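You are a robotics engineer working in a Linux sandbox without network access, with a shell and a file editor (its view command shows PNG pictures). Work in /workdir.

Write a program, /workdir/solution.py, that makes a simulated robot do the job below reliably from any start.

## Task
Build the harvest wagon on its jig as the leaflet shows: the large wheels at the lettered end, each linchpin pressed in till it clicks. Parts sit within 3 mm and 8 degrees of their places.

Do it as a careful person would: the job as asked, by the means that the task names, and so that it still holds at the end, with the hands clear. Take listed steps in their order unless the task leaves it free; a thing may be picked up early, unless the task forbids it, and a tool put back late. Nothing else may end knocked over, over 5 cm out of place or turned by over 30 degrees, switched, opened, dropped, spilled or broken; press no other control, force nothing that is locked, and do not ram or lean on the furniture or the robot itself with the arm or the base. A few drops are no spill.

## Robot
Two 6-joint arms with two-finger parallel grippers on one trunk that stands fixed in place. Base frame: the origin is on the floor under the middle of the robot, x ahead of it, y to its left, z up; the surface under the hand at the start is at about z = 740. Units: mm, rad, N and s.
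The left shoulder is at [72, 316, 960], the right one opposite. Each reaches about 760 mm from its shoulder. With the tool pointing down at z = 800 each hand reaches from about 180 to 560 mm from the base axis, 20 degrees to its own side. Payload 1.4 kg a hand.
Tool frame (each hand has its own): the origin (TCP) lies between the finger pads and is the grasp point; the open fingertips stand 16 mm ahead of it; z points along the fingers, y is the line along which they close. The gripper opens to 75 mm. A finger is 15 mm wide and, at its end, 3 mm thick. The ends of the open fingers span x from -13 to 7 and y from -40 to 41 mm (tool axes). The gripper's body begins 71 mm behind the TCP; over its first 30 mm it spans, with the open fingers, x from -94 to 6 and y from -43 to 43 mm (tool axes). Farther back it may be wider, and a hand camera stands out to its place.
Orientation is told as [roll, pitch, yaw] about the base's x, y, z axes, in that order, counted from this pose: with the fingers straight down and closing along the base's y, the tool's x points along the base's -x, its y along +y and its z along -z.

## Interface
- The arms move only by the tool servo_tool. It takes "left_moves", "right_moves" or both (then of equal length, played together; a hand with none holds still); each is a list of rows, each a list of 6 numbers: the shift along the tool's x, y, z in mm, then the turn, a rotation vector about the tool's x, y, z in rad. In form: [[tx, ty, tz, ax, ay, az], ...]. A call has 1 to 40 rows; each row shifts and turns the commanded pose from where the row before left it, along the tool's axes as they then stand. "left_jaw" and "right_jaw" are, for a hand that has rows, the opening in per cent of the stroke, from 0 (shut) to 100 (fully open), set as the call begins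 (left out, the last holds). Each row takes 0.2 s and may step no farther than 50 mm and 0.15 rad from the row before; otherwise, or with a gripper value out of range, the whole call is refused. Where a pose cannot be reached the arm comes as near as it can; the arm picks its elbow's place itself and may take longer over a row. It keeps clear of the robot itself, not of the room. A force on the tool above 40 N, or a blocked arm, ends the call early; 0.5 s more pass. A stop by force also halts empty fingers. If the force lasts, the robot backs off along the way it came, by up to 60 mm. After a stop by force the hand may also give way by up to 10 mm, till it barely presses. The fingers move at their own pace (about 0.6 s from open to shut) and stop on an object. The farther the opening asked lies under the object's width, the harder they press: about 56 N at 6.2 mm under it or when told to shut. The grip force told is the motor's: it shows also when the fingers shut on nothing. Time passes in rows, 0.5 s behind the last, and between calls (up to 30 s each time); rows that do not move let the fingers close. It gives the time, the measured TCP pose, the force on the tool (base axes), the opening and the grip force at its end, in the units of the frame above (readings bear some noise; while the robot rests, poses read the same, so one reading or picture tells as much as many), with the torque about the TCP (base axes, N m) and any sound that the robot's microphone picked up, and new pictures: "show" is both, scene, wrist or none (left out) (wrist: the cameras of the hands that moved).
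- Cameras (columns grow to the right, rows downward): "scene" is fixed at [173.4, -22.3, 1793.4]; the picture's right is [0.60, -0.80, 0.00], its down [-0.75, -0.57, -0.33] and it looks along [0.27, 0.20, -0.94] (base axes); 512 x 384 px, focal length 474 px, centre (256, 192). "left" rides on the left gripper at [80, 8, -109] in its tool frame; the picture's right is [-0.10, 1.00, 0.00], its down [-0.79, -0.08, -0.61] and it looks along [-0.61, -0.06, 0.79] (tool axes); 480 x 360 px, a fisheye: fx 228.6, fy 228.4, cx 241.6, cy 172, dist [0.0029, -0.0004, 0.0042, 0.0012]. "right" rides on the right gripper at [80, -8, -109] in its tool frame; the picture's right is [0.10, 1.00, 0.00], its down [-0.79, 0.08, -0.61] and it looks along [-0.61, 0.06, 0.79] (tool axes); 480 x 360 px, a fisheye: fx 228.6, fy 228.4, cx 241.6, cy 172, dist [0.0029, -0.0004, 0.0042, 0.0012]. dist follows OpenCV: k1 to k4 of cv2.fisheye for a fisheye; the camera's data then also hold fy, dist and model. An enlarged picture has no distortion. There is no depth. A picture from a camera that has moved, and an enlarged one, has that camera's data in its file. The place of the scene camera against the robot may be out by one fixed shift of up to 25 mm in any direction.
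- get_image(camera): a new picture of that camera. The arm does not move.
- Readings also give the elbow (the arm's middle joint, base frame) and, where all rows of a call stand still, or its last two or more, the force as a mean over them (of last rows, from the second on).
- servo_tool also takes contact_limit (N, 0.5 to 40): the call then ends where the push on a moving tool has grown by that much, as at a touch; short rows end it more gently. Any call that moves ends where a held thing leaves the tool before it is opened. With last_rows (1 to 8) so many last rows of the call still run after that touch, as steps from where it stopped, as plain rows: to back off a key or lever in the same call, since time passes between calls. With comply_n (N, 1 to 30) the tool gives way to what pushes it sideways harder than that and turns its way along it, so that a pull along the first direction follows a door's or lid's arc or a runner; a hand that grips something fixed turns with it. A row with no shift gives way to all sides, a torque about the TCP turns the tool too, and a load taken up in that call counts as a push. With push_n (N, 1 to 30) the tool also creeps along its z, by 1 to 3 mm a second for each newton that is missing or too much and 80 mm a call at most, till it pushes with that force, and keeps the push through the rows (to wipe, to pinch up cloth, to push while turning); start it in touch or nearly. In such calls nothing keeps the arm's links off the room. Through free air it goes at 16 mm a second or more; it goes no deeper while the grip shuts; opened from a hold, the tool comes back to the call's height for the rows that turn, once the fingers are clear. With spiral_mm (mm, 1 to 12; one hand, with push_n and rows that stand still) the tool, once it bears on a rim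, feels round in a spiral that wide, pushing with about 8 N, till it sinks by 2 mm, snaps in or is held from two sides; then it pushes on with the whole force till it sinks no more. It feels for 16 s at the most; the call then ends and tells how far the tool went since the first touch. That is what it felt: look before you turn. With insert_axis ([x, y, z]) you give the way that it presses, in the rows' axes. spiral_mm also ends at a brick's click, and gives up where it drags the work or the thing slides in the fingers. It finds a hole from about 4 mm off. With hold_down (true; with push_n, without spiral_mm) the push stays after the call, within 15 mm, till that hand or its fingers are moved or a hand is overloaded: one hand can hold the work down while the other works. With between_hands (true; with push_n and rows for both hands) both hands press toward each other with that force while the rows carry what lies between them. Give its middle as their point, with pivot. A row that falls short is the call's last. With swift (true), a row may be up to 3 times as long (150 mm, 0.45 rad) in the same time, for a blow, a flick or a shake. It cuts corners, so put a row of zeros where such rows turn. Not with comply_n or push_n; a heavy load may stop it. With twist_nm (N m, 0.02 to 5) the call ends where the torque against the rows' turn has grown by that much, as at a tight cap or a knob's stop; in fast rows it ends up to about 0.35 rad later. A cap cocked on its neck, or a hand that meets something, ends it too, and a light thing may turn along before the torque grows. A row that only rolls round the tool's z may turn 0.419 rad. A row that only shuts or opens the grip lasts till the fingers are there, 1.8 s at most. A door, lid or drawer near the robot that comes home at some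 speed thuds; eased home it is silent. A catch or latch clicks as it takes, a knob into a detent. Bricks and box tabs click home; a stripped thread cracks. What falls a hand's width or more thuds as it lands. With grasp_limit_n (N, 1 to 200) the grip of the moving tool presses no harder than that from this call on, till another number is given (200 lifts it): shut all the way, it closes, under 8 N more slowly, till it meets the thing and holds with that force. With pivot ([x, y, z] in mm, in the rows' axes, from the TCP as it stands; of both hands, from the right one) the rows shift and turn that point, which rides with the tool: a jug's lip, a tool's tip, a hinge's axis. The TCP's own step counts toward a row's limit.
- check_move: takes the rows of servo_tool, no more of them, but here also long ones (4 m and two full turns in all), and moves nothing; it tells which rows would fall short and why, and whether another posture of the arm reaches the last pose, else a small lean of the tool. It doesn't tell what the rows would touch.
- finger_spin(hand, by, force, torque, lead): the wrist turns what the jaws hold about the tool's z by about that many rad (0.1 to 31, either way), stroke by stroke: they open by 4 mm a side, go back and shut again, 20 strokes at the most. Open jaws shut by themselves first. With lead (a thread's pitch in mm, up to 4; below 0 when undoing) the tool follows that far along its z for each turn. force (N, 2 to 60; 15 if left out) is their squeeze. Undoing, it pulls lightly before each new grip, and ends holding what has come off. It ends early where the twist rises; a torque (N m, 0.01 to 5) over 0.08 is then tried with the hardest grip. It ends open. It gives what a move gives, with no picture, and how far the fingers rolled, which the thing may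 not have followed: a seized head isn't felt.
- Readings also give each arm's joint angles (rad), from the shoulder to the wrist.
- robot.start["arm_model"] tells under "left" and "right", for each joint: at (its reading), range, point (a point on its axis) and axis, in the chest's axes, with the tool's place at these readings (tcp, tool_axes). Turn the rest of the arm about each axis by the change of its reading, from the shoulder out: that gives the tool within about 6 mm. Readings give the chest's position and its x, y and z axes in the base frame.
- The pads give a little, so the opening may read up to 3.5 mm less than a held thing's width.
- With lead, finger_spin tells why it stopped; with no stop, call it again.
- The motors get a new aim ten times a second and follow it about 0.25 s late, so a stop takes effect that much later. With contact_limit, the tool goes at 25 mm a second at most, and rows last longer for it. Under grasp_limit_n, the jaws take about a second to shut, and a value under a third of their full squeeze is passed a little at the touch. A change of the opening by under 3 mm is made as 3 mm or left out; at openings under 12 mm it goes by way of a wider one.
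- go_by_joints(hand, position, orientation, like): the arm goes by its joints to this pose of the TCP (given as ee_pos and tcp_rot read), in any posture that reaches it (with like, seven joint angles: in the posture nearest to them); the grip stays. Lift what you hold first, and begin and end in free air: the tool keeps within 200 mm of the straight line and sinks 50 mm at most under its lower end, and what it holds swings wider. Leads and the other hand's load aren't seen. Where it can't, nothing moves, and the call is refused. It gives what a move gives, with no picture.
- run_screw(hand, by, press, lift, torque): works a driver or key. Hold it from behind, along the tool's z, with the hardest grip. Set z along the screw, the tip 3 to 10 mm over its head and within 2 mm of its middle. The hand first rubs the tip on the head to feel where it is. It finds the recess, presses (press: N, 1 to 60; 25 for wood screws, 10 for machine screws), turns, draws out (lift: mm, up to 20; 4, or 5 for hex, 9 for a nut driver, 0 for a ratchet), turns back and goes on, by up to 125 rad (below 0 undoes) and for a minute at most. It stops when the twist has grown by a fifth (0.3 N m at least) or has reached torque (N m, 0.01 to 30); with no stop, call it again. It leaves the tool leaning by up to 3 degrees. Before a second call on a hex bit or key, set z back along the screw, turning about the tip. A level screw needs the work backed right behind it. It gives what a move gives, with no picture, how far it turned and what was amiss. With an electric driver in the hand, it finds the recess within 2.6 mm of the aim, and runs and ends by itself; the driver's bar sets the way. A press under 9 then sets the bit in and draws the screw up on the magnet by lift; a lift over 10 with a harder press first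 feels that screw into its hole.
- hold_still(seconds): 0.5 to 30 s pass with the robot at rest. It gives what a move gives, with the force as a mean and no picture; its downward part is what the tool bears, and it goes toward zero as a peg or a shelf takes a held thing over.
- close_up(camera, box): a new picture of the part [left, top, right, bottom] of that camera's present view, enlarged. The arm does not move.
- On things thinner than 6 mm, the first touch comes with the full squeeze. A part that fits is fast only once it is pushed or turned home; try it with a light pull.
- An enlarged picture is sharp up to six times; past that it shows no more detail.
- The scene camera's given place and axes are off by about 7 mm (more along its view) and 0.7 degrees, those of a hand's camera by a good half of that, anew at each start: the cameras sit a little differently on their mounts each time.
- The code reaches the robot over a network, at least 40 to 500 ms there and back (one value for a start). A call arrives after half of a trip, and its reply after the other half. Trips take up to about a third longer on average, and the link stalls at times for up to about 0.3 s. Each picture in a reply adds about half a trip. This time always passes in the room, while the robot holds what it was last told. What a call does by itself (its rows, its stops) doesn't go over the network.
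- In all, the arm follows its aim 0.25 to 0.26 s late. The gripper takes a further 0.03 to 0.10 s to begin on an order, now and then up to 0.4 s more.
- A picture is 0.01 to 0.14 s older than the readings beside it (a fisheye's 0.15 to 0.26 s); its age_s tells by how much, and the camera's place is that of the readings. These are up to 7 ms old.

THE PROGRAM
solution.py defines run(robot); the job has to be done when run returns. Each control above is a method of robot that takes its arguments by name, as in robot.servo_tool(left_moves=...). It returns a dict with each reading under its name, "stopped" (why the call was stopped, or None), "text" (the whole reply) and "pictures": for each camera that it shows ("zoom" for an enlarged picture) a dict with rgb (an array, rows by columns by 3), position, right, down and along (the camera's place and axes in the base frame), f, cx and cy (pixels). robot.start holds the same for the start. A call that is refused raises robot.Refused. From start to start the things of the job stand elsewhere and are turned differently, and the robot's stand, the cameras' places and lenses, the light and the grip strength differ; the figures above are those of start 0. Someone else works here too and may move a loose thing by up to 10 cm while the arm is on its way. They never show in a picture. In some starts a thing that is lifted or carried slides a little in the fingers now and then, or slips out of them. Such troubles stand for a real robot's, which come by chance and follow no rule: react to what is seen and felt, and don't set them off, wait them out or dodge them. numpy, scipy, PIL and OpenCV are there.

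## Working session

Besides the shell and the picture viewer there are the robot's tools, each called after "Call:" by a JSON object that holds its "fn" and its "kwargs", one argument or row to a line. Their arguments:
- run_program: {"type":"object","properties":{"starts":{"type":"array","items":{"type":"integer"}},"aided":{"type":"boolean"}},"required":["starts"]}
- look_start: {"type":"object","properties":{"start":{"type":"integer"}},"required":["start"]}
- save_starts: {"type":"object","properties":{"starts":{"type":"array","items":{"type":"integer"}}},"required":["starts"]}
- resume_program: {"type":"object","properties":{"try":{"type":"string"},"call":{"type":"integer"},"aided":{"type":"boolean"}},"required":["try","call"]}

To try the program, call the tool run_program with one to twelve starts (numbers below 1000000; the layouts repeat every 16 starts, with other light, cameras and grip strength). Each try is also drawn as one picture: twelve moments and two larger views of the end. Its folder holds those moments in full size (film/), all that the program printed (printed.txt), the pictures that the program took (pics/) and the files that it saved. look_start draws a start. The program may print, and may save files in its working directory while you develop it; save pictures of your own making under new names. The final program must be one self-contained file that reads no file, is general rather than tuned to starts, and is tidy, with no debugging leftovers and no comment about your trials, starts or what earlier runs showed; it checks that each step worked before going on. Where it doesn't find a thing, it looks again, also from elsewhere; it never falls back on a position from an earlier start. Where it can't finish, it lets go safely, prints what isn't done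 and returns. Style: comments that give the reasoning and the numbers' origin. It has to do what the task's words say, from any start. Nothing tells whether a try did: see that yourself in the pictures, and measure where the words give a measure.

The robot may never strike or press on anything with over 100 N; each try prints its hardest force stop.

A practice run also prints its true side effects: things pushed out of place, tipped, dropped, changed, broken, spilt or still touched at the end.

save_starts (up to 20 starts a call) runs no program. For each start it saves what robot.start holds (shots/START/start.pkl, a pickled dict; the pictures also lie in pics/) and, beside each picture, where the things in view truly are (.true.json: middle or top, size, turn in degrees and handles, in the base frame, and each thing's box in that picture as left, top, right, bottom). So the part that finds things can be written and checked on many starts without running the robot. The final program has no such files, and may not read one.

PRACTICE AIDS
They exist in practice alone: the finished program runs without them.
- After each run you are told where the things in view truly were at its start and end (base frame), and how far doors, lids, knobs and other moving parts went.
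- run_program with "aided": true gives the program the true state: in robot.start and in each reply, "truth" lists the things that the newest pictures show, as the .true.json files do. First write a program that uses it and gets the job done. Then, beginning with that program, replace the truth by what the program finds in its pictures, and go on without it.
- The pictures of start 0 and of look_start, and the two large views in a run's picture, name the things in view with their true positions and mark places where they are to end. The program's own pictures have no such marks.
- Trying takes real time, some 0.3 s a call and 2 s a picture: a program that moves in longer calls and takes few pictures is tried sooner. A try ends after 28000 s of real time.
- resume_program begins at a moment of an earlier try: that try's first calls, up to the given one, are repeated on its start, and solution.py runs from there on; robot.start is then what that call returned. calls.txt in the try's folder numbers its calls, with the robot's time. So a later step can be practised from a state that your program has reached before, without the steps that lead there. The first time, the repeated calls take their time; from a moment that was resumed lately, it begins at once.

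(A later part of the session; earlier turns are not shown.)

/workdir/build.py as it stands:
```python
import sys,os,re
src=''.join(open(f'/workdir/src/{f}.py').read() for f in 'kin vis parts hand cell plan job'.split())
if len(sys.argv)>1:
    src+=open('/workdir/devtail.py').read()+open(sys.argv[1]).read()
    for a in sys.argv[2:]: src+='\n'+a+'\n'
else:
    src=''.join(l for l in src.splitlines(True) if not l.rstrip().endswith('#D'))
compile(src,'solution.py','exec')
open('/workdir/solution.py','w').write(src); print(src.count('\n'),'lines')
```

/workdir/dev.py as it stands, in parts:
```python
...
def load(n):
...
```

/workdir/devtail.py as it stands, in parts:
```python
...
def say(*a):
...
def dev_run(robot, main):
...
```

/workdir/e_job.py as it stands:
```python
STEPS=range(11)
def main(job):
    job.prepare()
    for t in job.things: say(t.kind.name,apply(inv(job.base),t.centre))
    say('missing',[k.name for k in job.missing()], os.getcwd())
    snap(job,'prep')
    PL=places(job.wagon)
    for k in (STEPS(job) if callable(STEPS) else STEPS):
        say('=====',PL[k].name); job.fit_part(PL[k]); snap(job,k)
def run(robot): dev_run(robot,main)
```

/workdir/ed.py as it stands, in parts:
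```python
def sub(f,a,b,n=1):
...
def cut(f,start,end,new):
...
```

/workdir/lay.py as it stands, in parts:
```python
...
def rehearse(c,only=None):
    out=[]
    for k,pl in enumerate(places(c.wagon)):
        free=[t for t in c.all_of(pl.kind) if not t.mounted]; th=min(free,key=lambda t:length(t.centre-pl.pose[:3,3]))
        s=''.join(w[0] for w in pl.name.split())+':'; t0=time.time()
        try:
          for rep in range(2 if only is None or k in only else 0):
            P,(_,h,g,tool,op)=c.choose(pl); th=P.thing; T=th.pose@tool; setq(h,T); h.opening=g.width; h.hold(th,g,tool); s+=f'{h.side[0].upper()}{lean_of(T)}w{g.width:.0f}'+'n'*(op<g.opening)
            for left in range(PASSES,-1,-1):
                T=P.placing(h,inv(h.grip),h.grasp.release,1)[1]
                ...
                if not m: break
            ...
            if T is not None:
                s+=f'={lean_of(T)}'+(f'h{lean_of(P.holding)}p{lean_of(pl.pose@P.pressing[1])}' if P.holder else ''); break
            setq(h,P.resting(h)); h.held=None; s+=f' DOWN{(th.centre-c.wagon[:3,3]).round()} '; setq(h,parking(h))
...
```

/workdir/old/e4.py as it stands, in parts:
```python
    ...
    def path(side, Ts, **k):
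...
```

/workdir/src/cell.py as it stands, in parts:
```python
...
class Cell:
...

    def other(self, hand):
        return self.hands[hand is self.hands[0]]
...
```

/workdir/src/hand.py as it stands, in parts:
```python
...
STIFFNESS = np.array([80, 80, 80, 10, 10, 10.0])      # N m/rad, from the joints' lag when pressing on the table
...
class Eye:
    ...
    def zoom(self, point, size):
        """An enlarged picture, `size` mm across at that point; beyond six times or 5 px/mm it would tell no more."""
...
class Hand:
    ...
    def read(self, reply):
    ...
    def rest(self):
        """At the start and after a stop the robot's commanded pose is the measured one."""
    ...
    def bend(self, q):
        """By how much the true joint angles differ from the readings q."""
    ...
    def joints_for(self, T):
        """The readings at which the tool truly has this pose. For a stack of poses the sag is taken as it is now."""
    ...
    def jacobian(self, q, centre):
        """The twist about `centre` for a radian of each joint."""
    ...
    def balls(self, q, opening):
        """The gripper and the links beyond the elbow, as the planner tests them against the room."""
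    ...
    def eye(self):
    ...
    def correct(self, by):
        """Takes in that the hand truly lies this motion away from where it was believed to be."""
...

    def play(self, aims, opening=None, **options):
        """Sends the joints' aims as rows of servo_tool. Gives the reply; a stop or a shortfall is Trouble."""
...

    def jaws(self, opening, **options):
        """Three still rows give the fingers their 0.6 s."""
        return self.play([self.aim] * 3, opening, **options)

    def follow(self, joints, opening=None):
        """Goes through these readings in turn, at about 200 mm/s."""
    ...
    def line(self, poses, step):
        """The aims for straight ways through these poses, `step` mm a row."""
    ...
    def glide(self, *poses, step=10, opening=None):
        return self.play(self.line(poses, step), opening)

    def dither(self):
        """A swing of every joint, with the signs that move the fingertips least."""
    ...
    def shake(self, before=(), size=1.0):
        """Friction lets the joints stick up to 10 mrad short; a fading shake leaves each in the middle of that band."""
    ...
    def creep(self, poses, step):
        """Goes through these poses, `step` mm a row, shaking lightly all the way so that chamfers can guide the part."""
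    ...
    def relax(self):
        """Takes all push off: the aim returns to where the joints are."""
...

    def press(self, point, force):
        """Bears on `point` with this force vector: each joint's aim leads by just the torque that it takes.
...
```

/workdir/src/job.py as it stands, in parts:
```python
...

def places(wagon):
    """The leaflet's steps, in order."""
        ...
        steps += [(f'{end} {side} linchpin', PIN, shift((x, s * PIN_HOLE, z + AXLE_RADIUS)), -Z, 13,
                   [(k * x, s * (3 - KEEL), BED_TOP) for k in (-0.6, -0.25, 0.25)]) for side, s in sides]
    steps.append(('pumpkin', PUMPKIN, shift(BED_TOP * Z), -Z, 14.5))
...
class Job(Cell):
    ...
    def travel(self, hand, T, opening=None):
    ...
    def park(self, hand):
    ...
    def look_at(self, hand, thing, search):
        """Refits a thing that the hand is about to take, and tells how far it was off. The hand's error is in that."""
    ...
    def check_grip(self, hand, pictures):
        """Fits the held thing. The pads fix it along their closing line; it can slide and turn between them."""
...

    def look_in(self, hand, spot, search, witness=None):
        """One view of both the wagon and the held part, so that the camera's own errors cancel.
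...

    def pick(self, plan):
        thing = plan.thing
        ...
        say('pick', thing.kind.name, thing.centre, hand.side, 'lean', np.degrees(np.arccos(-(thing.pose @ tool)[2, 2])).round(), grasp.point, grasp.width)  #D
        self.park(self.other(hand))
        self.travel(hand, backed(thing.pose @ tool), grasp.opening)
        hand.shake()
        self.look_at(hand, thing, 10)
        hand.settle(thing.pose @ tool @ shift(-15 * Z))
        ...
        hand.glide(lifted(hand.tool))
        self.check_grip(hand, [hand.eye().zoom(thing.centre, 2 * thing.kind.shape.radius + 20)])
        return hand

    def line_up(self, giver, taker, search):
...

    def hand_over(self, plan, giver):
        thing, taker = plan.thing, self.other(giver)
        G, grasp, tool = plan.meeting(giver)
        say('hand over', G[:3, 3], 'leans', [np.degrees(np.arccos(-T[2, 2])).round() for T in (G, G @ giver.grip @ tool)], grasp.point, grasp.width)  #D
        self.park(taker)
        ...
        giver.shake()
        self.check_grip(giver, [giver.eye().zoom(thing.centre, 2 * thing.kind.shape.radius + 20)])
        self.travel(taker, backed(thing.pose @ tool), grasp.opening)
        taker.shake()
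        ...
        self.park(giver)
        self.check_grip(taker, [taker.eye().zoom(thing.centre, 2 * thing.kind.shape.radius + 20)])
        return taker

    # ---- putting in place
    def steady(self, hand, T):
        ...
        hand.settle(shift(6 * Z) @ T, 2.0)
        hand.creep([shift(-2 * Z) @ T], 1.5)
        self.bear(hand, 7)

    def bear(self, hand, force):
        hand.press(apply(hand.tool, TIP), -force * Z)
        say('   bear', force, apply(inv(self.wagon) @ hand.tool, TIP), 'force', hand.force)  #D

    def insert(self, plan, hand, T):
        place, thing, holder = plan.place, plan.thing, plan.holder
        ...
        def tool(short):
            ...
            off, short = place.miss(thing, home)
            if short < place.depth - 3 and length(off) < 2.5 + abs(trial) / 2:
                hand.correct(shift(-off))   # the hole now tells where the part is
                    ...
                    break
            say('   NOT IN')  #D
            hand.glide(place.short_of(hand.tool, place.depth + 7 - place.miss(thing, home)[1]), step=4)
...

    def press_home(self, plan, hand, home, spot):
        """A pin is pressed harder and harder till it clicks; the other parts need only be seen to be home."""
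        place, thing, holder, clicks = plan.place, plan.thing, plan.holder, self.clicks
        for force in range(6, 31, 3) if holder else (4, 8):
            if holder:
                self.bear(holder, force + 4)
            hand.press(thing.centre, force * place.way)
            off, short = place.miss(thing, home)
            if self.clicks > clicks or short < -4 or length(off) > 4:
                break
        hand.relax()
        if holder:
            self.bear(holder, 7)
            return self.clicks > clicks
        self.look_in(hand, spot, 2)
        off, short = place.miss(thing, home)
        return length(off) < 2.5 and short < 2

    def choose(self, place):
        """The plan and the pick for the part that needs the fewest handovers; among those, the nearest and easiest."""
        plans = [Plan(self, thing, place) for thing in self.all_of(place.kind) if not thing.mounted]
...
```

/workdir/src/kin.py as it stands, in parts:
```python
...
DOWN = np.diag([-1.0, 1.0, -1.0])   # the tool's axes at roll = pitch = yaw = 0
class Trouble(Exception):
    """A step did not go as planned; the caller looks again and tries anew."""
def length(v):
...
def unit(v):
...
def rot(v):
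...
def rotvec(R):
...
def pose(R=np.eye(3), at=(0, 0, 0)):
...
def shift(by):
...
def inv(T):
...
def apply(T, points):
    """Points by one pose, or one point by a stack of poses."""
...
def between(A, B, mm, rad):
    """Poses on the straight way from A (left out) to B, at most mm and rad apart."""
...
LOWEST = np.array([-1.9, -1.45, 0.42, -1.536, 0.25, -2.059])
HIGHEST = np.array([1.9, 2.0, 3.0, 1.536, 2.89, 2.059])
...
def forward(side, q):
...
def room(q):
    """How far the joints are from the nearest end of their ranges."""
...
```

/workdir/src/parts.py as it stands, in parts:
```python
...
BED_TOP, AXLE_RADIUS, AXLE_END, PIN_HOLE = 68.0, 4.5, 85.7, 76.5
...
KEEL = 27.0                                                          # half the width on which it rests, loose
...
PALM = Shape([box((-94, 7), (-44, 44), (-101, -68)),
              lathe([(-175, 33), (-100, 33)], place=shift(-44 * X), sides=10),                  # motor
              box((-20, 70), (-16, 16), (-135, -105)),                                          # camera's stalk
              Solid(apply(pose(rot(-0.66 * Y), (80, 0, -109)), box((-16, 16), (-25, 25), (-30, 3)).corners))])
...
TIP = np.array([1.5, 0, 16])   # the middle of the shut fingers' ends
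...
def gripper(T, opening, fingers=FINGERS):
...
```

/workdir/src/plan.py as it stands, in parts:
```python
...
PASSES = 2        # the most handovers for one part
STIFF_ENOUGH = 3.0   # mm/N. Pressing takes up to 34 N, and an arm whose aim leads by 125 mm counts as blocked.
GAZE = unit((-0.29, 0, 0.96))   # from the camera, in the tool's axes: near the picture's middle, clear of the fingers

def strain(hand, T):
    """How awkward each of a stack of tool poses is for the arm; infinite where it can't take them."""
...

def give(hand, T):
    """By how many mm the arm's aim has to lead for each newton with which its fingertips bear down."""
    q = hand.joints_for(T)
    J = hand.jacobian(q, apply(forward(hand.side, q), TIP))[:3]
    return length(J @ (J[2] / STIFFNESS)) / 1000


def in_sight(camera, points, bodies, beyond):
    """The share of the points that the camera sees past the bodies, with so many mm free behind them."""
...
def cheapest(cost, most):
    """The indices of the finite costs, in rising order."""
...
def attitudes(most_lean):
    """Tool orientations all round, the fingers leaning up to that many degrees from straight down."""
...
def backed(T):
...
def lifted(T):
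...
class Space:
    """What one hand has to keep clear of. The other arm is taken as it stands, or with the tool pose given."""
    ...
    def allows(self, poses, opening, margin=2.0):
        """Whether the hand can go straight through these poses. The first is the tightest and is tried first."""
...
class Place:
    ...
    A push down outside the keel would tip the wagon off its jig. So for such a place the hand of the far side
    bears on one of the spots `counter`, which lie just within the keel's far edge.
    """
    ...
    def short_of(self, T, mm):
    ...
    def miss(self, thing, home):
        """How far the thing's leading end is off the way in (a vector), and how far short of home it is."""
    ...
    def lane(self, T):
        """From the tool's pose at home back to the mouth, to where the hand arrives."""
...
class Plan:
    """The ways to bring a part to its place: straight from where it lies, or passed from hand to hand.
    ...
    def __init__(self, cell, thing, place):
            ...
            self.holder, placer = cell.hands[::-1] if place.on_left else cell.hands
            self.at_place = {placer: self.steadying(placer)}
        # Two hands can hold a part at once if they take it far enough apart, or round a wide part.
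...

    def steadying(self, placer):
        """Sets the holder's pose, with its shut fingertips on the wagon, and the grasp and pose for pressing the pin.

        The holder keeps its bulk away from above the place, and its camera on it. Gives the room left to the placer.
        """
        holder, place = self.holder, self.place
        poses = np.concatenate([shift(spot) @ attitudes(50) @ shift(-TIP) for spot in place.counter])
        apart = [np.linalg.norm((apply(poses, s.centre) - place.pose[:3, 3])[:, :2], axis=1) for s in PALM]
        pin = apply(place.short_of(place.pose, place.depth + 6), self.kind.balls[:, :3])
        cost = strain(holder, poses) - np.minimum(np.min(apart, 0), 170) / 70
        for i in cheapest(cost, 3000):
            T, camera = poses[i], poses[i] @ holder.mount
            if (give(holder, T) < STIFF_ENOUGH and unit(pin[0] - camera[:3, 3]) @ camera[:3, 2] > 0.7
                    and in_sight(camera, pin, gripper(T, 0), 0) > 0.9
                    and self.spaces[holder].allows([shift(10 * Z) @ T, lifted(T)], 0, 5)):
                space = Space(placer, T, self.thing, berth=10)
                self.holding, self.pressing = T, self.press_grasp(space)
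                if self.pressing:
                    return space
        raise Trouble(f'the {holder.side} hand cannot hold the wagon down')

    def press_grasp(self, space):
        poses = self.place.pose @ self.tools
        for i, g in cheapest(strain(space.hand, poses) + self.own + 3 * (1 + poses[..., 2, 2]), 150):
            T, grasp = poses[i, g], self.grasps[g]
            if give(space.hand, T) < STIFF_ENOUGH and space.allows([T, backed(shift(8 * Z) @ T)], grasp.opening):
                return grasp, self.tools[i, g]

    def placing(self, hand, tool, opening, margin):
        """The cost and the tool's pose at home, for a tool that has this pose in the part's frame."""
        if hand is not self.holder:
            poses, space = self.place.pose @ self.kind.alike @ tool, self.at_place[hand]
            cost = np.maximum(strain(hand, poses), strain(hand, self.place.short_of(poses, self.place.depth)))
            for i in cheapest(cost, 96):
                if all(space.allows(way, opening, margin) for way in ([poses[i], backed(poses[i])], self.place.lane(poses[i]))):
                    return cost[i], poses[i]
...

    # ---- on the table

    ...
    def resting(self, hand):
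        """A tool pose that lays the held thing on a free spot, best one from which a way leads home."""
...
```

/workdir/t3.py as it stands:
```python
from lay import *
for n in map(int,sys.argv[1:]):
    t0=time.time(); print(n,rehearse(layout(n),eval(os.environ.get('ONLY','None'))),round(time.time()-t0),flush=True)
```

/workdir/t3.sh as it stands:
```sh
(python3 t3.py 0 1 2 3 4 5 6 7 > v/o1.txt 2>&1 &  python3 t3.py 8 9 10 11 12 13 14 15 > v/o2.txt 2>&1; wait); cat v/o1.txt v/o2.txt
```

View /workdir/runs/028_start0/film.png

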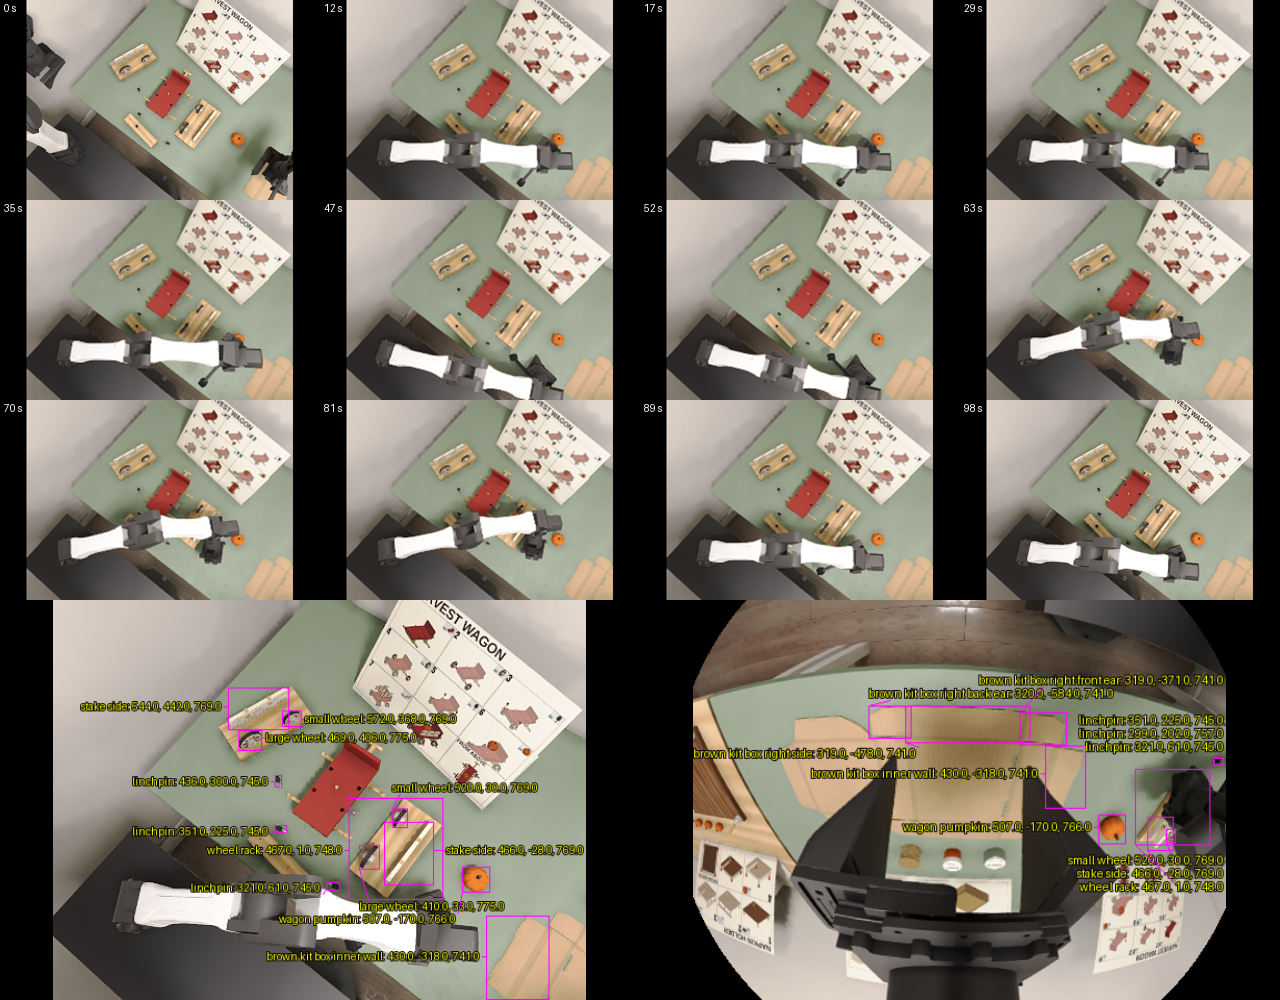

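```bash
cd /workdir
cat > e_blk.py <<'EOF'
def main(job):
    h=job.hands[0]; job.wagon=shift((480,171,740)); r=job.hands[1]; R=job.robot
    r.follow([r.joints_for(pose(DOWN,(250,-480,950)))])
    def state():
        M=forward('left',h.q); return (round(length(h.command[:3,3]-M[:3,3])),round(length(rotvec((h.command@inv(M))[:3,:3])),2),h.force.round(0),(h.tool[:3,3]-P0).round(0))
    def goto(T):
        q=h.joints_for(T); M=forward('left',q)
        job.read(R.go_by_joints(hand='left',position=M[:3,3].tolist(),orientation=Rotation.from_matrix(M[:3,:3]@DOWN).as_euler('xyz').tolist())); h.aim,h.command,h.lead=q,M,np.zeros(6)
    h.follow([h.joints_for(pose(DOWN,(330,100,920)))],0)
    A=attitudes(45); poses=shift((400,-150,740))@A@shift(-TIP); ok=[T for T in poses[np.isfinite(strain(h,poses))] if room(h.joints_for(shift(110*Z)@T))>.05]
    ok.sort(key=lambda T:give(h,T)); T=ok[int(.15*len(ok))]; say(give(h,T),h.joints_for(T))
    h.follow([h.joints_for(shift(110*Z)@T)],0)
    def aims(F):
        tq=-F*h.jacobian(h.q+h.bend(h.q),apply(h.tool,TIP))[2]/1000; return h.q+tq/STIFFNESS
    for mode in ('steps','steps','fine','ramp','dither','push','ffpush','comply','swift'):
        h.glide(shift(15*Z)@T); h.creep([shift(-12*Z)@T],2); P0=h.tool[:3,3]; last=(0,)
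        try:
            if mode in('steps','fine','comply','swift'):
                for F in np.arange(6,31,.5 if mode=='fine' else 1.5):
                    h.play([aims(F)],**{'comply':dict(comply_n=30),'swift':dict(swift=True)}.get(mode,{})); last=(F,*state())
            elif mode=='ramp':
                h.play(list(np.linspace(h.aim,aims(30),25)[1:])); last=(30,*state())
            elif mode=='dither':
                for F in np.arange(6,31,3):
                    h.play([a+h.dither()*(-1)**i for i,a in enumerate(np.linspace(h.aim,aims(F),5)[1:])]+[aims(F)]); last=(F,*state())
            else:
                if mode=='ffpush': h.press(apply(h.tool,TIP),-14*Z)
                for k in range(3):
                    o=R.servo_tool(left_moves=[[0]*6]*3,push_n=26,insert_axis=(forward('left',h.q)[:3,:3].T@-Z).round(3).tolist()); job.read(o); say('   push',h.force,(h.tool[:3,3]-P0).round(0))
                    if o['stopped']: break
                job.read(R.hold_still(seconds=1)); say('   after',h.force)
            say('HELD',mode,*last)
        except Trouble as e: say('BLOCK',mode,'last ok',*last)
        except R.Refused as e: say('REFUSED',e)
        try:
            if mode in ('ramp','dither','steps','fine','swift'): h.relax()
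            goto(shift(110*Z)@T)
        except R.Refused as e: say('REFUSED goto',e); return
def run(robot): dev_run(robot,main)
EOF
python3 build.py e_blk.py
```

```text
1804 lines
```

Call:
{"fn": "run_program", "kwargs": {
  "starts": [0]
}}

```text
start 0: the program ran to its end; ended at 224 s after 134 calls; force stops 0; side effects: none; picture: runs/029_start0/film.png
truly, at the start (base frame, mm): large wheel middle [469.0, 406.0, 775.0], turned 160.0 degrees; small wheel middle [572.0, 368.0, 769.0], turned -20.0 degrees; stake side middle [544.0, 442.0, 769.0], turned -110.0 degrees; large wheel middle [410.0, 33.0, 775.0], turned 178.0 degrees; small wheel middle [520.0, 30.0, 769.0], turned -2.0 degrees; stake side middle [466.0, -28.0, 769.0], turned -92.0 degrees; wagon pumpkin middle [507.0, -170.0, 766.0], turned -131.0 degrees; linchpin middle [299.0, 202.0, 757.0], turned -98.0 degrees; linchpin middle [436.0, 300.0, 745.0], turned -118.0 degrees; linchpin middle [351.0, 225.0, 745.0], turned -82.0 degrees; linchpin middle [321.0, 61.0, 745.0], turned 103.0 degrees; brown kit box inner wall middle [430.0, -318.0, 741.0], turned to 0.0 degrees (shut 90.0, open 0.0); brown kit box wall top middle [430.0, -345.0, 741.0], turned to -0.0 degrees (shut 90.0, open 0.0); brown kit box front wall middle [430.0, -373.0, 741.0], turned to -0.0 degrees (shut 90.0, open 0.0); brown kit box right front ear middle [319.0, -371.0, 741.0], turned to -0.0 degrees (shut 90.0, open 0.0); brown kit box left front ear middle [541.0, -371.0, 741.0], turned to -0.0 degrees (shut 90.0, open 0.0)
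truly, at the end (base frame, mm): large wheel middle [469.0, 406.0, 775.0], turned 160.0 degrees; small wheel middle [572.0, 368.0, 769.0], turned -20.0 degrees; stake side middle [544.0, 442.0, 769.0], turned -110.0 degrees; large wheel middle [410.0, 33.0, 775.0], turned 178.0 degrees; small wheel middle [520.0, 30.0, 769.0], turned -2.0 degrees; stake side middle [466.0, -28.0, 769.0], turned -92.0 degrees; wagon pumpkin middle [507.0, -170.0, 766.0], turned -131.0 degrees; linchpin middle [299.0, 202.0, 757.0], turned -98.0 degrees; linchpin middle [436.0, 300.0, 745.0], turned -118.0 degrees; linchpin middle [351.0, 225.0, 745.0], turned -82.0 degrees; linchpin middle [321.0, 61.0, 745.0], turned 103.0 degrees; wheel rack middle [467.0, 1.0, 748.0], turned -92.0 degrees; brown kit box inner wall middle [430.0, -318.0, 741.0], turned to 0.0 degrees (shut 90.0, open 0.0); brown kit box right side middle [319.0, -478.0, 741.0], turned to 0.0 degrees (shut 90.0, open 0.0); brown kit box wall top middle [430.0, -345.0, 741.0], turned to -0.0 degrees (shut 90.0, open 0.0); brown kit box right back ear middle [320.0, -584.0, 741.0], turned to 0.0 degrees (shut 90.0, open 0.0)
truly, parts that move: brown kit box inner wall turns from 90 (shut) to 0 (open) degrees: 0 at the start, 0 to 0 on the way, 0 at the end; brown kit box wall top turns from 90 (shut) to 0 (open) degrees: -0 at the start, -0 to -0 on the way, -0 at the end; brown kit box front wall turns from 90 (shut) to 0 (open) degrees: -0 at the start, -0 to -0 on the way, -0 at the end; brown kit box right front ear turns from 90 (shut) to 0 (open) degrees: -0 at the start, -0 to -0 on the way, -0 at the end; brown kit box left front ear turns from 90 (shut) to 0 (open) degrees: -0 at the start, -0 to -0 on the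 way, -0 at the end; brown kit box right side turns from 90 (shut) to 0 (open) degrees: 0 at the start, 0 to 0 on the way, 0 at the end; brown kit box right back ear turns from 90 (shut) to 0 (open) degrees: 0 at the start, 0 to 0 on the way, 0 at the end; brown kit box back wall turns from 90 (shut) to 0 (open) degrees: -0 at the start, -0 to -0 on the way, -0 at the end
```

```bash
cd /workdir; sed 's/stopped in row\(.*\)(left hand): the arm was blocked.*/blocked row\1/' runs/029*/dev.txt | cut -c1-330
```

```text
[2 6s] 7.105919189372436 [ 1.18  1.3   0.88  0.58  2.29 -0.71]
[16 30s] TEXT ['blocked row 1 (left hand): the arm was blocked (hand on something outside); the commanded pose is now the measured one'] stopped in row 1 
[16 30s] BLOCK steps last ok 19.5 132 0.35 [-1.  3. 20.] [-7. -2. -8.]
[32 54s] TEXT ['blocked row 1 (left hand): the arm was blocked (hand on something outside); the commanded pose is now the measured one'] stopped in row 1 
[32 54s] BLOCK steps last ok 21.0 141 0.38 [-2.  8. 21.] [-6. -1. -9.]
[69 98s] TEXT ['blocked row 1 (left hand): the arm was blocked (hand on something outside); the commanded pose is now the measured one'] stopped in row 1 
[69 98s] BLOCK fine last ok 21.5 143 0.38 [ 1.  0. 22.] [-5. -2. -8.]
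[74 116s] TEXT ['blocked row 24 (left hand): the arm was blocked (hand on something outside); the commanded pose is now the measured one'] stopped in row 24 
[74 116s] BLOCK ramp last ok 0
[85 141s] TEXT ['blocked row 5 (left hand): the arm was blocked (hand on something outside); the commanded pose is now the measured one'] stopped in row 5 
[85 141s] BLOCK dither last ok 21 139 0.37 [-2.  5. 22.] [-7. -3. -8.]
[90 154s]    push [-5.3  8.2  7.7] [-0. -1. -2.]
[91 156s]    push [-6.5  3.4 11.8] [-2. -1. -3.]
[92 157s]    push [-10.7   8.3  16.6] [-2. -2. -5.]
[93 159s]    after [-9.5  7.8 14.6]
[93 159s] HELD push 0
[98 171s]    push [-1.9  3.2 16.6] [-4. -2. -6.]
[99 172s]    push [-2.  -0.8 19.3] [-4. -2. -7.]
[100 174s]    push [-3.9  2.6 21.5] [-5. -2. -8.]
[101 176s]    after [-3.3  3.6 21.4]
[101 176s] HELD ffpush 0
[117 198s] TEXT ['blocked row 1 (left hand): the arm was blocked (hand on something outside); the commanded pose is now the measured one'] stopped in row 1 
[117 198s] BLOCK comply last ok 22.5 150 0.4 [-2.  5. 24.] [-5. -2. -8.]
[132 220s] TEXT ['blocked row 1 (left hand): the arm was blocked (hand on something outside); the commanded pose is now the measured one'] stopped in row 1 
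[132 220s] BLOCK swift last ok 21.0 139 0.37 [ 2. -8. 19.] [-5. -1. -9.]
[134 224s] real 120 cpu 1 pictures 0
```

```bash
cd /workdir
cat ed.py; python3 -c "
import pickle
s=pickle.load(open('shots/0/start.pkl','rb'))
for k,v in s['arm_model']['left'].items(): print(k, [j['range'] for j in v] if k=='joints' else '')
print([j['range'] for j in s['arm_model']['right']['joints']])
"; sed -n 1,200p dev.py | head -70
```

```text
def sub(f,a,b,n=1):
    s=open(f'/workdir/src/{f}.py').read(); assert s.count(a)>=1,(f,a); assert n!=1 or s.count(a)==1,(f,a,s.count(a)); open(f'/workdir/src/{f}.py','w').write(s.replace(a,b))
def cut(f,start,end,new):
    s=open(f'/workdir/src/{f}.py').read(); a=s.index(start); b=s.index(end,a) if end else len(s); open(f'/workdir/src/{f}.py','w').write(s[:a]+new+s[b:])
at 
range 
point 
axis 
slides 
tcp 
tool_axes 
import pickle,glob,sys,time,json,os
from mont import mont
for f in os.environ.get('MODS','kin vis parts hand cell plan job').split():
    if os.path.exists(f'/workdir/src/{f}.py'): exec(compile(open(f'/workdir/src/{f}.py').read(),f'/workdir/src/{f}.py','exec'))
np.set_printoptions(precision=2,suppress=True,linewidth=170)
def rundir(n): return glob.glob(f'/workdir/runs/{n:03d}_*')[0]
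def load(n):
    d=rundir(n); L=pickle.load(open(d+'/log.pkl','rb'))
    return L
def shot(n): return pickle.load(open(f'/workdir/shots/{n}/start.pkl','rb'))
def draw(pic,bodies,others=(),k=1,im=None):
    if im is None: im=cv2.resize(pic.colour.astype(np.uint8)[:,:,::-1],None,fx=k,fy=k,interpolation=cv2.INTER_CUBIC).copy()
    l=Outline(pic,bodies[0],list(others),4.5/k)
    if len(l.points):
        l.match(l.pixels,2); r=np.abs(((l.found-l.pixels)*l.normal).sum(1))
        for (u,v),g in zip(l.pixels,(r<1.2)&(l.sure>.25)): cv2.circle(im,(int(((u+.5)*k-.5)*16),int(((v+.5)*k-.5)*16)),12,(255,80,0) if g else (255,0,255),-1,cv2.LINE_AA,4)
    return im
def runlog(r,s):
    d=glob.glob(f'/workdir/runs/{r:03d}_start{s}')[0]; D=pickle.load(open(d+'/log.pkl','rb'))
    files=sorted((f for f in glob.glob(d+'/pics/*.png') if '/000_' not in f),key=lambda f:int(f.split('/')[-1].split('_')[0]))
    for l in D['log']:
        if isinstance(l[2],dict):
            for c,p in l[2]['pictures'].items(): p['file']=files.pop(0)
    D['dir']=d
    return D
def getpic(D,call,camera=None):
    p=dict(list(D['log'][call-1][2]['pictures'].values())[0]); p['rgb']=cv2.imread(p['file'])[:,:,::-1]
    return Picture(p,camera)
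class FakeRobot:
    Refused=RuntimeError
    def __init__(s,n): s.start=shot(n%16)
def restore(D,k=-1,start=0):
    S=D['snaps'][k][1] if isinstance(k,int) else [s for t,s in D['snaps'] if t==k][0]
    c=Job(FakeRobot(start)); c.wagon,c.base,c.scene_camera=S['wagon'],S['base'],S['scene']
    c.leaflet=[(Shape([Solid(p)]),np.eye(4)) for p in S['leaflet']]; K={k.name:k for k in NEEDED}
    for name,P,m in S['things']: t=Thing(K[name],P); t.mounted=m; c.things.append(t)
    for h,d in zip(c.hands,S['hands']):
        for a in ('errors','seat','trim','q','aim','lead','opening','grip'): setattr(h,a,d[a])
        if d['held'] is not None:
            h.held=c.things[d['held']]; G=h.held.kind.grasps
            h.grasp=G[d['grasp']] if 'grasp' in d else min(G,key=lambda g:min(np.abs(A@g.tool-inv(h.grip)).sum() for A in h.held.kind.alike))
            h.point=apply(inv(h.grip)@inv(h.grasp.tool),h.grasp.point); h.nominal=inv(h.grip)
    return c
def say(*a): print(*a)Traceback (most recent call last):
  File "<string>", line 5, in <module>
    print([j['range'] for j in s['arm_model']['right']['joints']])
                               ~~~~~~~~~~~~~~~~~~~~~~~^^^^^^^^^^
KeyError: 'joints'
```

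```bash
cd /workdir; python3 -c "
import pickle
s=pickle.load(open('shots/0/start.pkl','rb'))
print(s['arm_model']['left']['range'], s['arm_model']['right']['range'])
"; ls runs/018*/; grep -n "snap" runs/018*/dev.txt | cut -c1-200 | head
```

```text
[[-2.58309, 3.01942], [-1.53589, 2.05949], [0.0, 0.0], [0.03491, 3.05433], [-1.53589, 1.53589], [0.03491, 3.10669], [-2.05949, 2.05949]] [[-2.58309, 3.01942], [-1.53589, 2.05949], [0.0, 0.0], [0.03491, 3.05433], [-1.53589, 1.53589], [0.03491, 3.10669], [-2.05949, 2.05949]]
runs/018_start0/:
calls.txt
dev.txt
film
film.png
log.pkl
pics
printed.txt
solution.py

runs/018_start9/:
calls.txt
dev.txt
film
film.png
log.pkl
pics
printed.txt
solution.py
runs/018_start0/dev.txt:91:[127 247s] TEXT ['heard: snap'] None
runs/018_start0/dev.txt:100:    say('=====',PL[k].name); job.fit_part(PL[k]); snap(job,k)
runs/018_start9/dev.txt:41:    say('=====',PL[k].name); job.fit_part(PL[k]); snap(job,k)
```

```bash
cd /workdir; export OMP_NUM_THREADS=1; cat > /tmp/e1.py <<'EOF'
import sys; sys.path.insert(0,'/workdir')
from ed import *
cut('hand','    def play(self, aims','    def jaws(','''    def rows(self, aims):
        """The joints' aims as rows of servo_tool, whose limits are 50 mm and 0.15 rad a row."""
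        rows = []
        for q in np.clip(aims, LOWEST + 0.01, HIGHEST - 0.01):
            for T in between(self.command, forward(self.side, q), 49, 0.149):
                # The robot takes rows to 0.1 mm; rounding them here keeps count of its commanded pose.
                step = inv(self.command) @ T
                by, about = step[:3, 3].round(1), rotvec(step[:3, :3]).round(4)
                rows.append([*by.tolist(), *about.tolist()])
                self.command = self.command @ pose(rot(about), by)
        self.aim = aims[-1]
        return rows

    def play(self, aims, opening=None):
        jaw = {} if opening is None else {f'{self.side}_jaw': float(np.clip(opening / 0.75, 0, 100))}
        self.cell.play({self: aims}, **jaw)

''')
sub('hand','''    def jaws(self, opening, **options):
        """Three still rows give the fingers their 0.6 s."""
        return self.play([self.aim] * 3, opening, **options)''','''    def jaws(self, opening):
        """Three still rows give the fingers their 0.6 s."""
        self.play([self.aim] * 3, opening)''')
sub('hand','        return self.play(self.line(poses, step), opening)','        self.play(self.line(poses, step), opening)')
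cut('hand','    def press(self, point',None,'''    def push(self, q, force):
        """By how much each joint's aim has to lead for the fingertips to exert this force vector.

        Shifting the aim straight along the force instead would twist the soft wrist and push sideways as well.
        """
        return force @ self.jacobian(q, apply(forward(self.side, q), TIP))[:3] / 1000 / STIFFNESS

    def stroke(self, end, force):
        """Aims that lead on to the readings `end`, rise to this force beyond them, dwell and come back."""
        peak, dither = end + self.lead + self.push(end, force), 0.5 * self.dither()
        rise = [q + dither * (-1) ** i for i, q in enumerate(np.linspace(self.aim, peak, 13)[1:])]
        return rise + [peak] * 2 + list(np.linspace(peak, end + self.lead, 9)[1:])
''')
sub('cell','''    def other(self, hand):''','''    def play(self, ways, **options):
        """Moves one hand or both through their joints' aims. A stop or a shortfall is Trouble."""
        rows = {hand.side: hand.rows(aims) for hand, aims in ways.items()}
        for batch in np.array_split(range(n := max(map(len, rows.values()))), (n + 39) // 40):
            moves = {f'{side}_moves': [own[i] if i < len(own) else [0] * 6 for i in batch] for side, own in rows.items()}
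            reply = self.robot.servo_tool(**moves, **options)
            self.read(reply)
            if reply['stopped'] or 'out of reach' in reply['text']:
                for hand in ways:
                    hand.rest()
                raise Trouble(reply['stopped'] or 'a pose was out of reach')

    def other(self, hand):''')
sub('plan','''STIFF_ENOUGH = 3.0   # mm/N. Pressing takes up to 34 N, and an arm whose aim leads by 125 mm counts as blocked.
''','''FIRMEST = 31.0    # N: push fits take up to 25 and the joints' friction some more; the robot stops at 40
''')
cut('plan','def give(hand','def in_sight','''def give(hand, T):
    """The cost of pressing down from this pose: how far the aims lead for it; infinite beyond the joints' ranges."""
    q = hand.joints_for(T)
    lead = hand.push(q, -FIRMEST * Z)
    return 4 * length(lead) if room(q + lead) > 0.02 else np.inf


''')
cut('plan','    def steadying(','    # ---- on the table','''    def steadying(self, placer):
        """Sets the holder's pose, with its shut fingertips on the wagon, and gives the room left to the placer.

        The holder keeps its bulk away from above the place, and its camera on it.
        """
        holder, place = self.holder, self.place
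        poses = np.concatenate([shift(spot) @ attitudes(50) @ shift(-TIP) for spot in place.counter])
        apart = [np.linalg.norm((apply(poses, s.centre) - place.pose[:3, 3])[:, :2], axis=1) for s in PALM]
        pin = apply(place.short_of(place.pose, place.depth + 6), self.kind.balls[:, :3])
        cost = strain(holder, poses) - np.minimum(np.min(apart, 0), 170) / 70
        for i in cheapest(cost, 3000):
            cost[i] += give(holder, poses[i])
        for i in cheapest(cost, 3000):
            T, camera = poses[i], poses[i] @ holder.mount
            if (unit(pin[0] - camera[:3, 3]) @ camera[:3, 2] > 0.7 and in_sight(camera, pin, gripper(T, 0), 0) > 0.9
                    and self.spaces[holder].allows([shift(10 * Z) @ T, lifted(T)], 0, 5)):
                self.holding, self.at_place = T, {placer: Space(placer, T, self.thing, berth=10)}
                if any(self.placing(placer, grasp.tool, grasp.release, 2.5)[1] is not None
                       for grasp in self.grasps if grasp.cost < 0.35 and grasp.width > 10):
                    return
        raise Trouble(f'the {holder.side} hand cannot hold the wagon down')

    def placing(self, hand, tool, opening, margin):
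        """The cost and the tool's pose at home, for a tool that has this pose in the part's frame."""
        if hand is not self.holder:
            poses, space = self.place.pose @ self.kind.alike @ tool, self.at_place[hand]
            cost = np.maximum(strain(hand, poses), strain(hand, self.place.short_of(poses, self.place.depth)))
            for i in cheapest(cost, 96) if self.holder else ():
                cost[i] += give(hand, poses[i])
            for i in cheapest(cost, 96):
                if all(space.allows(way, opening, margin) for way in ([poses[i], backed(poses[i])], self.place.lane(poses[i]))):
                    return cost[i], poses[i]
        return np.inf, None

''')
sub('plan','            self.at_place = {placer: self.steadying(placer)}','            self.steadying(placer)')
sub('plan','"""Sets the holder\'s pose, with its shut fingertips on the wagon, and gives the room left to the placer.','"""Sets the holder\'s pose, with its shut fingertips on the wagon, and the room that is left to the placer.')
sub('plan','which lie just within the keel\'s far edge.','which lie about over the keel\'s far edge.')
sub('job',"[(k * x, s * (3 - KEEL), BED_TOP) for k in (-0.6, -0.25, 0.25)]","[(k * x, -s * COUNTER, BED_TOP) for k in (-0.8, -0.15, 0.15)]")
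sub('job','''def places(wagon):''','''COUNTER = KEEL + 3   # so far beyond the wagon's middle the other hand holds it down while a pin is pressed
LEVERAGE = (PIN_HOLE - KEEL) / (COUNTER + KEEL)   # its share of the force, by the levers about the keel's near edge


def places(wagon):''')
cut('job','    def pick(self','        self.park(self.other(hand))','''    def pick(self, thing, hand, grasp, tool, opening):
        say('pick', thing.kind.name, thing.centre, hand.side, 'lean', np.degrees(np.arccos(-(thing.pose @ tool)[2, 2])).round(), grasp.point, grasp.width)  #D
''')
sub('job','''        self.travel(hand, backed(thing.pose @ tool), grasp.opening)
        hand.shake()
        self.look_at(hand, thing, 10)''','''        self.travel(hand, backed(thing.pose @ tool), opening)
        hand.shake()
        self.look_at(hand, thing, 10)''')
sub('job','''        self.check_grip(hand, [hand.eye().zoom(thing.centre, 2 * thing.kind.shape.radius + 20)])
        return hand
''','''        self.inspect(hand)
''')
sub('job','''    def hand_over(self, plan, giver):
        thing, taker = plan.thing, self.other(giver)
        G, grasp, tool = plan.meeting(giver)
''','''    def hand_over(self, giver, G, grasp, tool):
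        thing, taker = giver.held, self.other(giver)
''')
sub('job','''        self.check_grip(giver, [giver.eye().zoom(thing.centre, 2 * thing.kind.shape.radius + 20)])
''','''        self.inspect(giver)
''')
sub('job','''        self.check_grip(taker, [taker.eye().zoom(thing.centre, 2 * thing.kind.shape.radius + 20)])
        return taker
''','''        self.inspect(taker)

    def lay_down(self, plan, hand):
        T = plan.resting(hand)
        say('lay down', apply(T @ hand.grip, hand.held.kind.shape.centre))  #D
        self.travel(hand, lifted(T))
        hand.creep([shift(-2 * Z) @ T], 3)
        hand.jaws(hand.grasp.release)
        hand.held = None
        hand.glide(backed(hand.tool))
''')
sub('job','''    def look_in(self''','''    def inspect(self, hand):
        self.check_grip(hand, [hand.eye().zoom(hand.held.centre, 2 * hand.held.kind.shape.radius + 20)])

    def look_in(self''')
cut('job','        hand.creep([shift(-2 * Z) @ T], 1.5)','    def insert(','''        hand.creep([shift(-2 * Z) @ T], 1.5)
        q = hand.joints_for(T)
        hand.play(list(np.linspace(hand.aim, q + hand.lead + hand.push(q, -5 * Z), 5)[1:]))
        say('   bear', apply(inv(self.wagon) @ hand.tool, TIP), 'force', hand.force)  #D

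''')
cut('job','            if short < place.depth - 3 and','            say(\'   NOT IN\')','''            if short < place.depth - 0.8 and length(off) < 2.5 + abs(trial) / 2:
                hand.correct(shift(-off))   # the hole now tells where the part is
                if self.press_home(plan, hand, home, spot):
                    break
''')
cut('job','    def press_home(','    def choose(','''    def press_home(self, plan, hand, home, spot):
        """Presses in strokes, each firmer than the last: a pin till it clicks, another part till it is seen to be home."""
        place, thing, holder, clicks = plan.place, plan.thing, plan.holder, self.clicks
        for force in (4, 10, 16, 21, 26, FIRMEST) if holder else (3, 8):
            ways = {hand: hand.stroke(hand.joints_for(home @ inv(hand.grip)), force * place.way)}
            if holder:
                ways[holder] = holder.stroke(holder.aim - holder.lead, -LEVERAGE * force * Z)
            self.play(ways)
            say('   stroke', force, hand.force, holder and holder.force)  #D
            if self.clicks > clicks:
                return True
            self.look_in(hand, spot, 3)
            off, short = place.miss(thing, home)
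            if length(off) > 2.5 or (force > 5 and short > place.depth - 2.5):
                return False
            if not holder and short < 1:
                return True
        return not holder and short < 2

''')
open('/workdir/src/job.py','a').write('''
    def fit_part(self, place):
        """Brings one part to its place, taking up the work wherever an earlier attempt left it."""
        held = next((hand.held for hand in self.hands if hand.held), None)
        if held:
            plan = Plan(self, held, place)
        else:
            plan, (_, *pick) = self.choose(place)
            self.pick(plan.thing, *pick)
        for passes in range(PASSES, -1, -1):
            hand = next(hand for hand in self.hands if hand.held)
            T = plan.placing(hand, inv(hand.grip), hand.grasp.release, 1)[1]
            if T is not None:
                return self.insert(plan, hand, T)
            meeting = next(filter(None, (plan.meeting(hand, hand.grasp, hand.grip, n + 1) for n in range(passes))), None)
            if not meeting:
                break
            self.hand_over(hand, *meeting)
        self.lay_down(plan, hand)
        raise Trouble(f'the {place.kind.name} has to be taken anew')
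''')
EOF
python3 /tmp/e1.py; sed -i "s/(f'h{lean_of(P.holding)}p{lean_of(pl.pose@P.pressing\[1\])}' if P.holder else '')/(f'h{lean_of(P.holding)}' if P.holder else '')/" lay.py; timeout 570 ./t3.sh
```

```text
timeout: failed to run command ‘./t3.sh’: Permission denied
```

```bash
cd /workdir; export OMP_NUM_THREADS=1; chmod +x t3.sh; ONLY='[2,3,6,7]' timeout 570 bash t3.sh
```

```text
0 rll:L0w11=0h34 rrl:L0w3>(62,43)=15h15 fll:L17w11>(34,47)>(34,57)=0h21 frl:FAIL the left hand cannot hold the [28s] 48
1 rll:L30w11=60h47 rrl:L8w3>(47,28)=30h15 fll:R30w3>(45,52)=30h34 frl:FAIL the left hand cannot hold the [16s] 28
2 rll:L30w11=60h30 rrl:L0w28 DOWN[-195. -179.    6.] R19w11n>(47,57)>(75,68)=45h15[25s] fll:L8w28 DOWN[-195. -179.    6.] L17w11>(47,53)>(67,64)=45h15[17s] frl:FAIL no linchpin can be reached 49
3 rll:L0w11=0h34 rrl:L0w3>(47,58)=15h15 fll:L0w3 DOWN[  31. -105.    6.] R23w3n>(62,43)=0h21 frl:FAIL no linchpin can be reached 25
4 rll:L15w11=15h45 rrl:L17w3>(47,67)=60h15 fll:L0w11>(47,20)>(47,54)=15h34 frl:FAIL the left hand cannot hold the  34
5 rll:R31w3n>(62,28)=30h42 rrl:L0w3>(34,50)=30h21 fll:L30w11=60h21 frl:FAIL the left hand cannot hold the [16s] 35
6 rll:R21w3n>(42,74)=15h15 rrl:L30w3n>(47,44)=0h15 fll:R23w3>(62,22)=30h15 frl:FAIL no linchpin can be reached 26
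7 rll:L0w11=0h47 rrl:L17w3>(62,37)=30h15 fll:L15w11>(34,32)>(45,52)=0h34 frl:FAIL the left hand cannot hold the [19s] 39
8 rll:L45w11=45h47 rrl:L17w3>(62,51)=60h21 fll:R31w3n>(30,38)=15h42 frl:FAIL the left hand cannot hold the  29
9 rll:L30w11=60h30 rrl:L15w3>(54,30)=0h15 fll:R21w3n>(34,45)=0h15 frl:L17w3>(34,34)=30h15 25
10 rll:L45w11=45h34 rrl:L21w3n>(47,38)=15h15[26s] fll:R15w3>(34,44)=15h15 frl:L15w3n>(34,37)=30h15 38
11 rll:L0w11=0h47 rrl:R30w11=30h15 fll:L30w11=60h30 frl:L0w3>(62,34)=45h15 11
12 rll:L30w11=60h15 rrl:R45w11=45h15 fll:L45w11=45h15 frl:L21w3n>(34,37)=30h15 17
13 rll:L0w11=0h15 rrl:L17w3>(47,43)=15h15[19s] fll:R17w3>(42,40)=30h15 frl:L30w3n>(47,39)=15h15 33
14 rll:L45w11=45h42 rrl:L17w3>(45,70)=60h21[31s] fll:L45w11=45h34 frl:FAIL the left hand cannot hold the  43
15 rll:R30w3n>(54,36)=0h30 rrl:L15w3>(47,28)=30h15 fll:L21w3n DOWN[-170. -155.    6.] L45w11=30h15 frl:L30w28n DOWN[-195. -179.    6.] R35w11>(64,79)>(47,60)=30h15 39
```

```bash
cd /workdir; python3 build.py e_job.py 'STEPS=[0,1,2,3]'; cat lg.sh
```

```text
1814 lines
# lg.sh RUN START FROM-PATTERN [exclude]
sed -n "/$3/,\$p" runs/$(printf %03d $1)_start$2/dev.txt | grep -v "^  File\|^    \|^$\|Traceback${4:+\\|$4}" | sed 's/  */ /g; s/\[ /[/g; s/ \]/]/g' | cut -c1-170
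```

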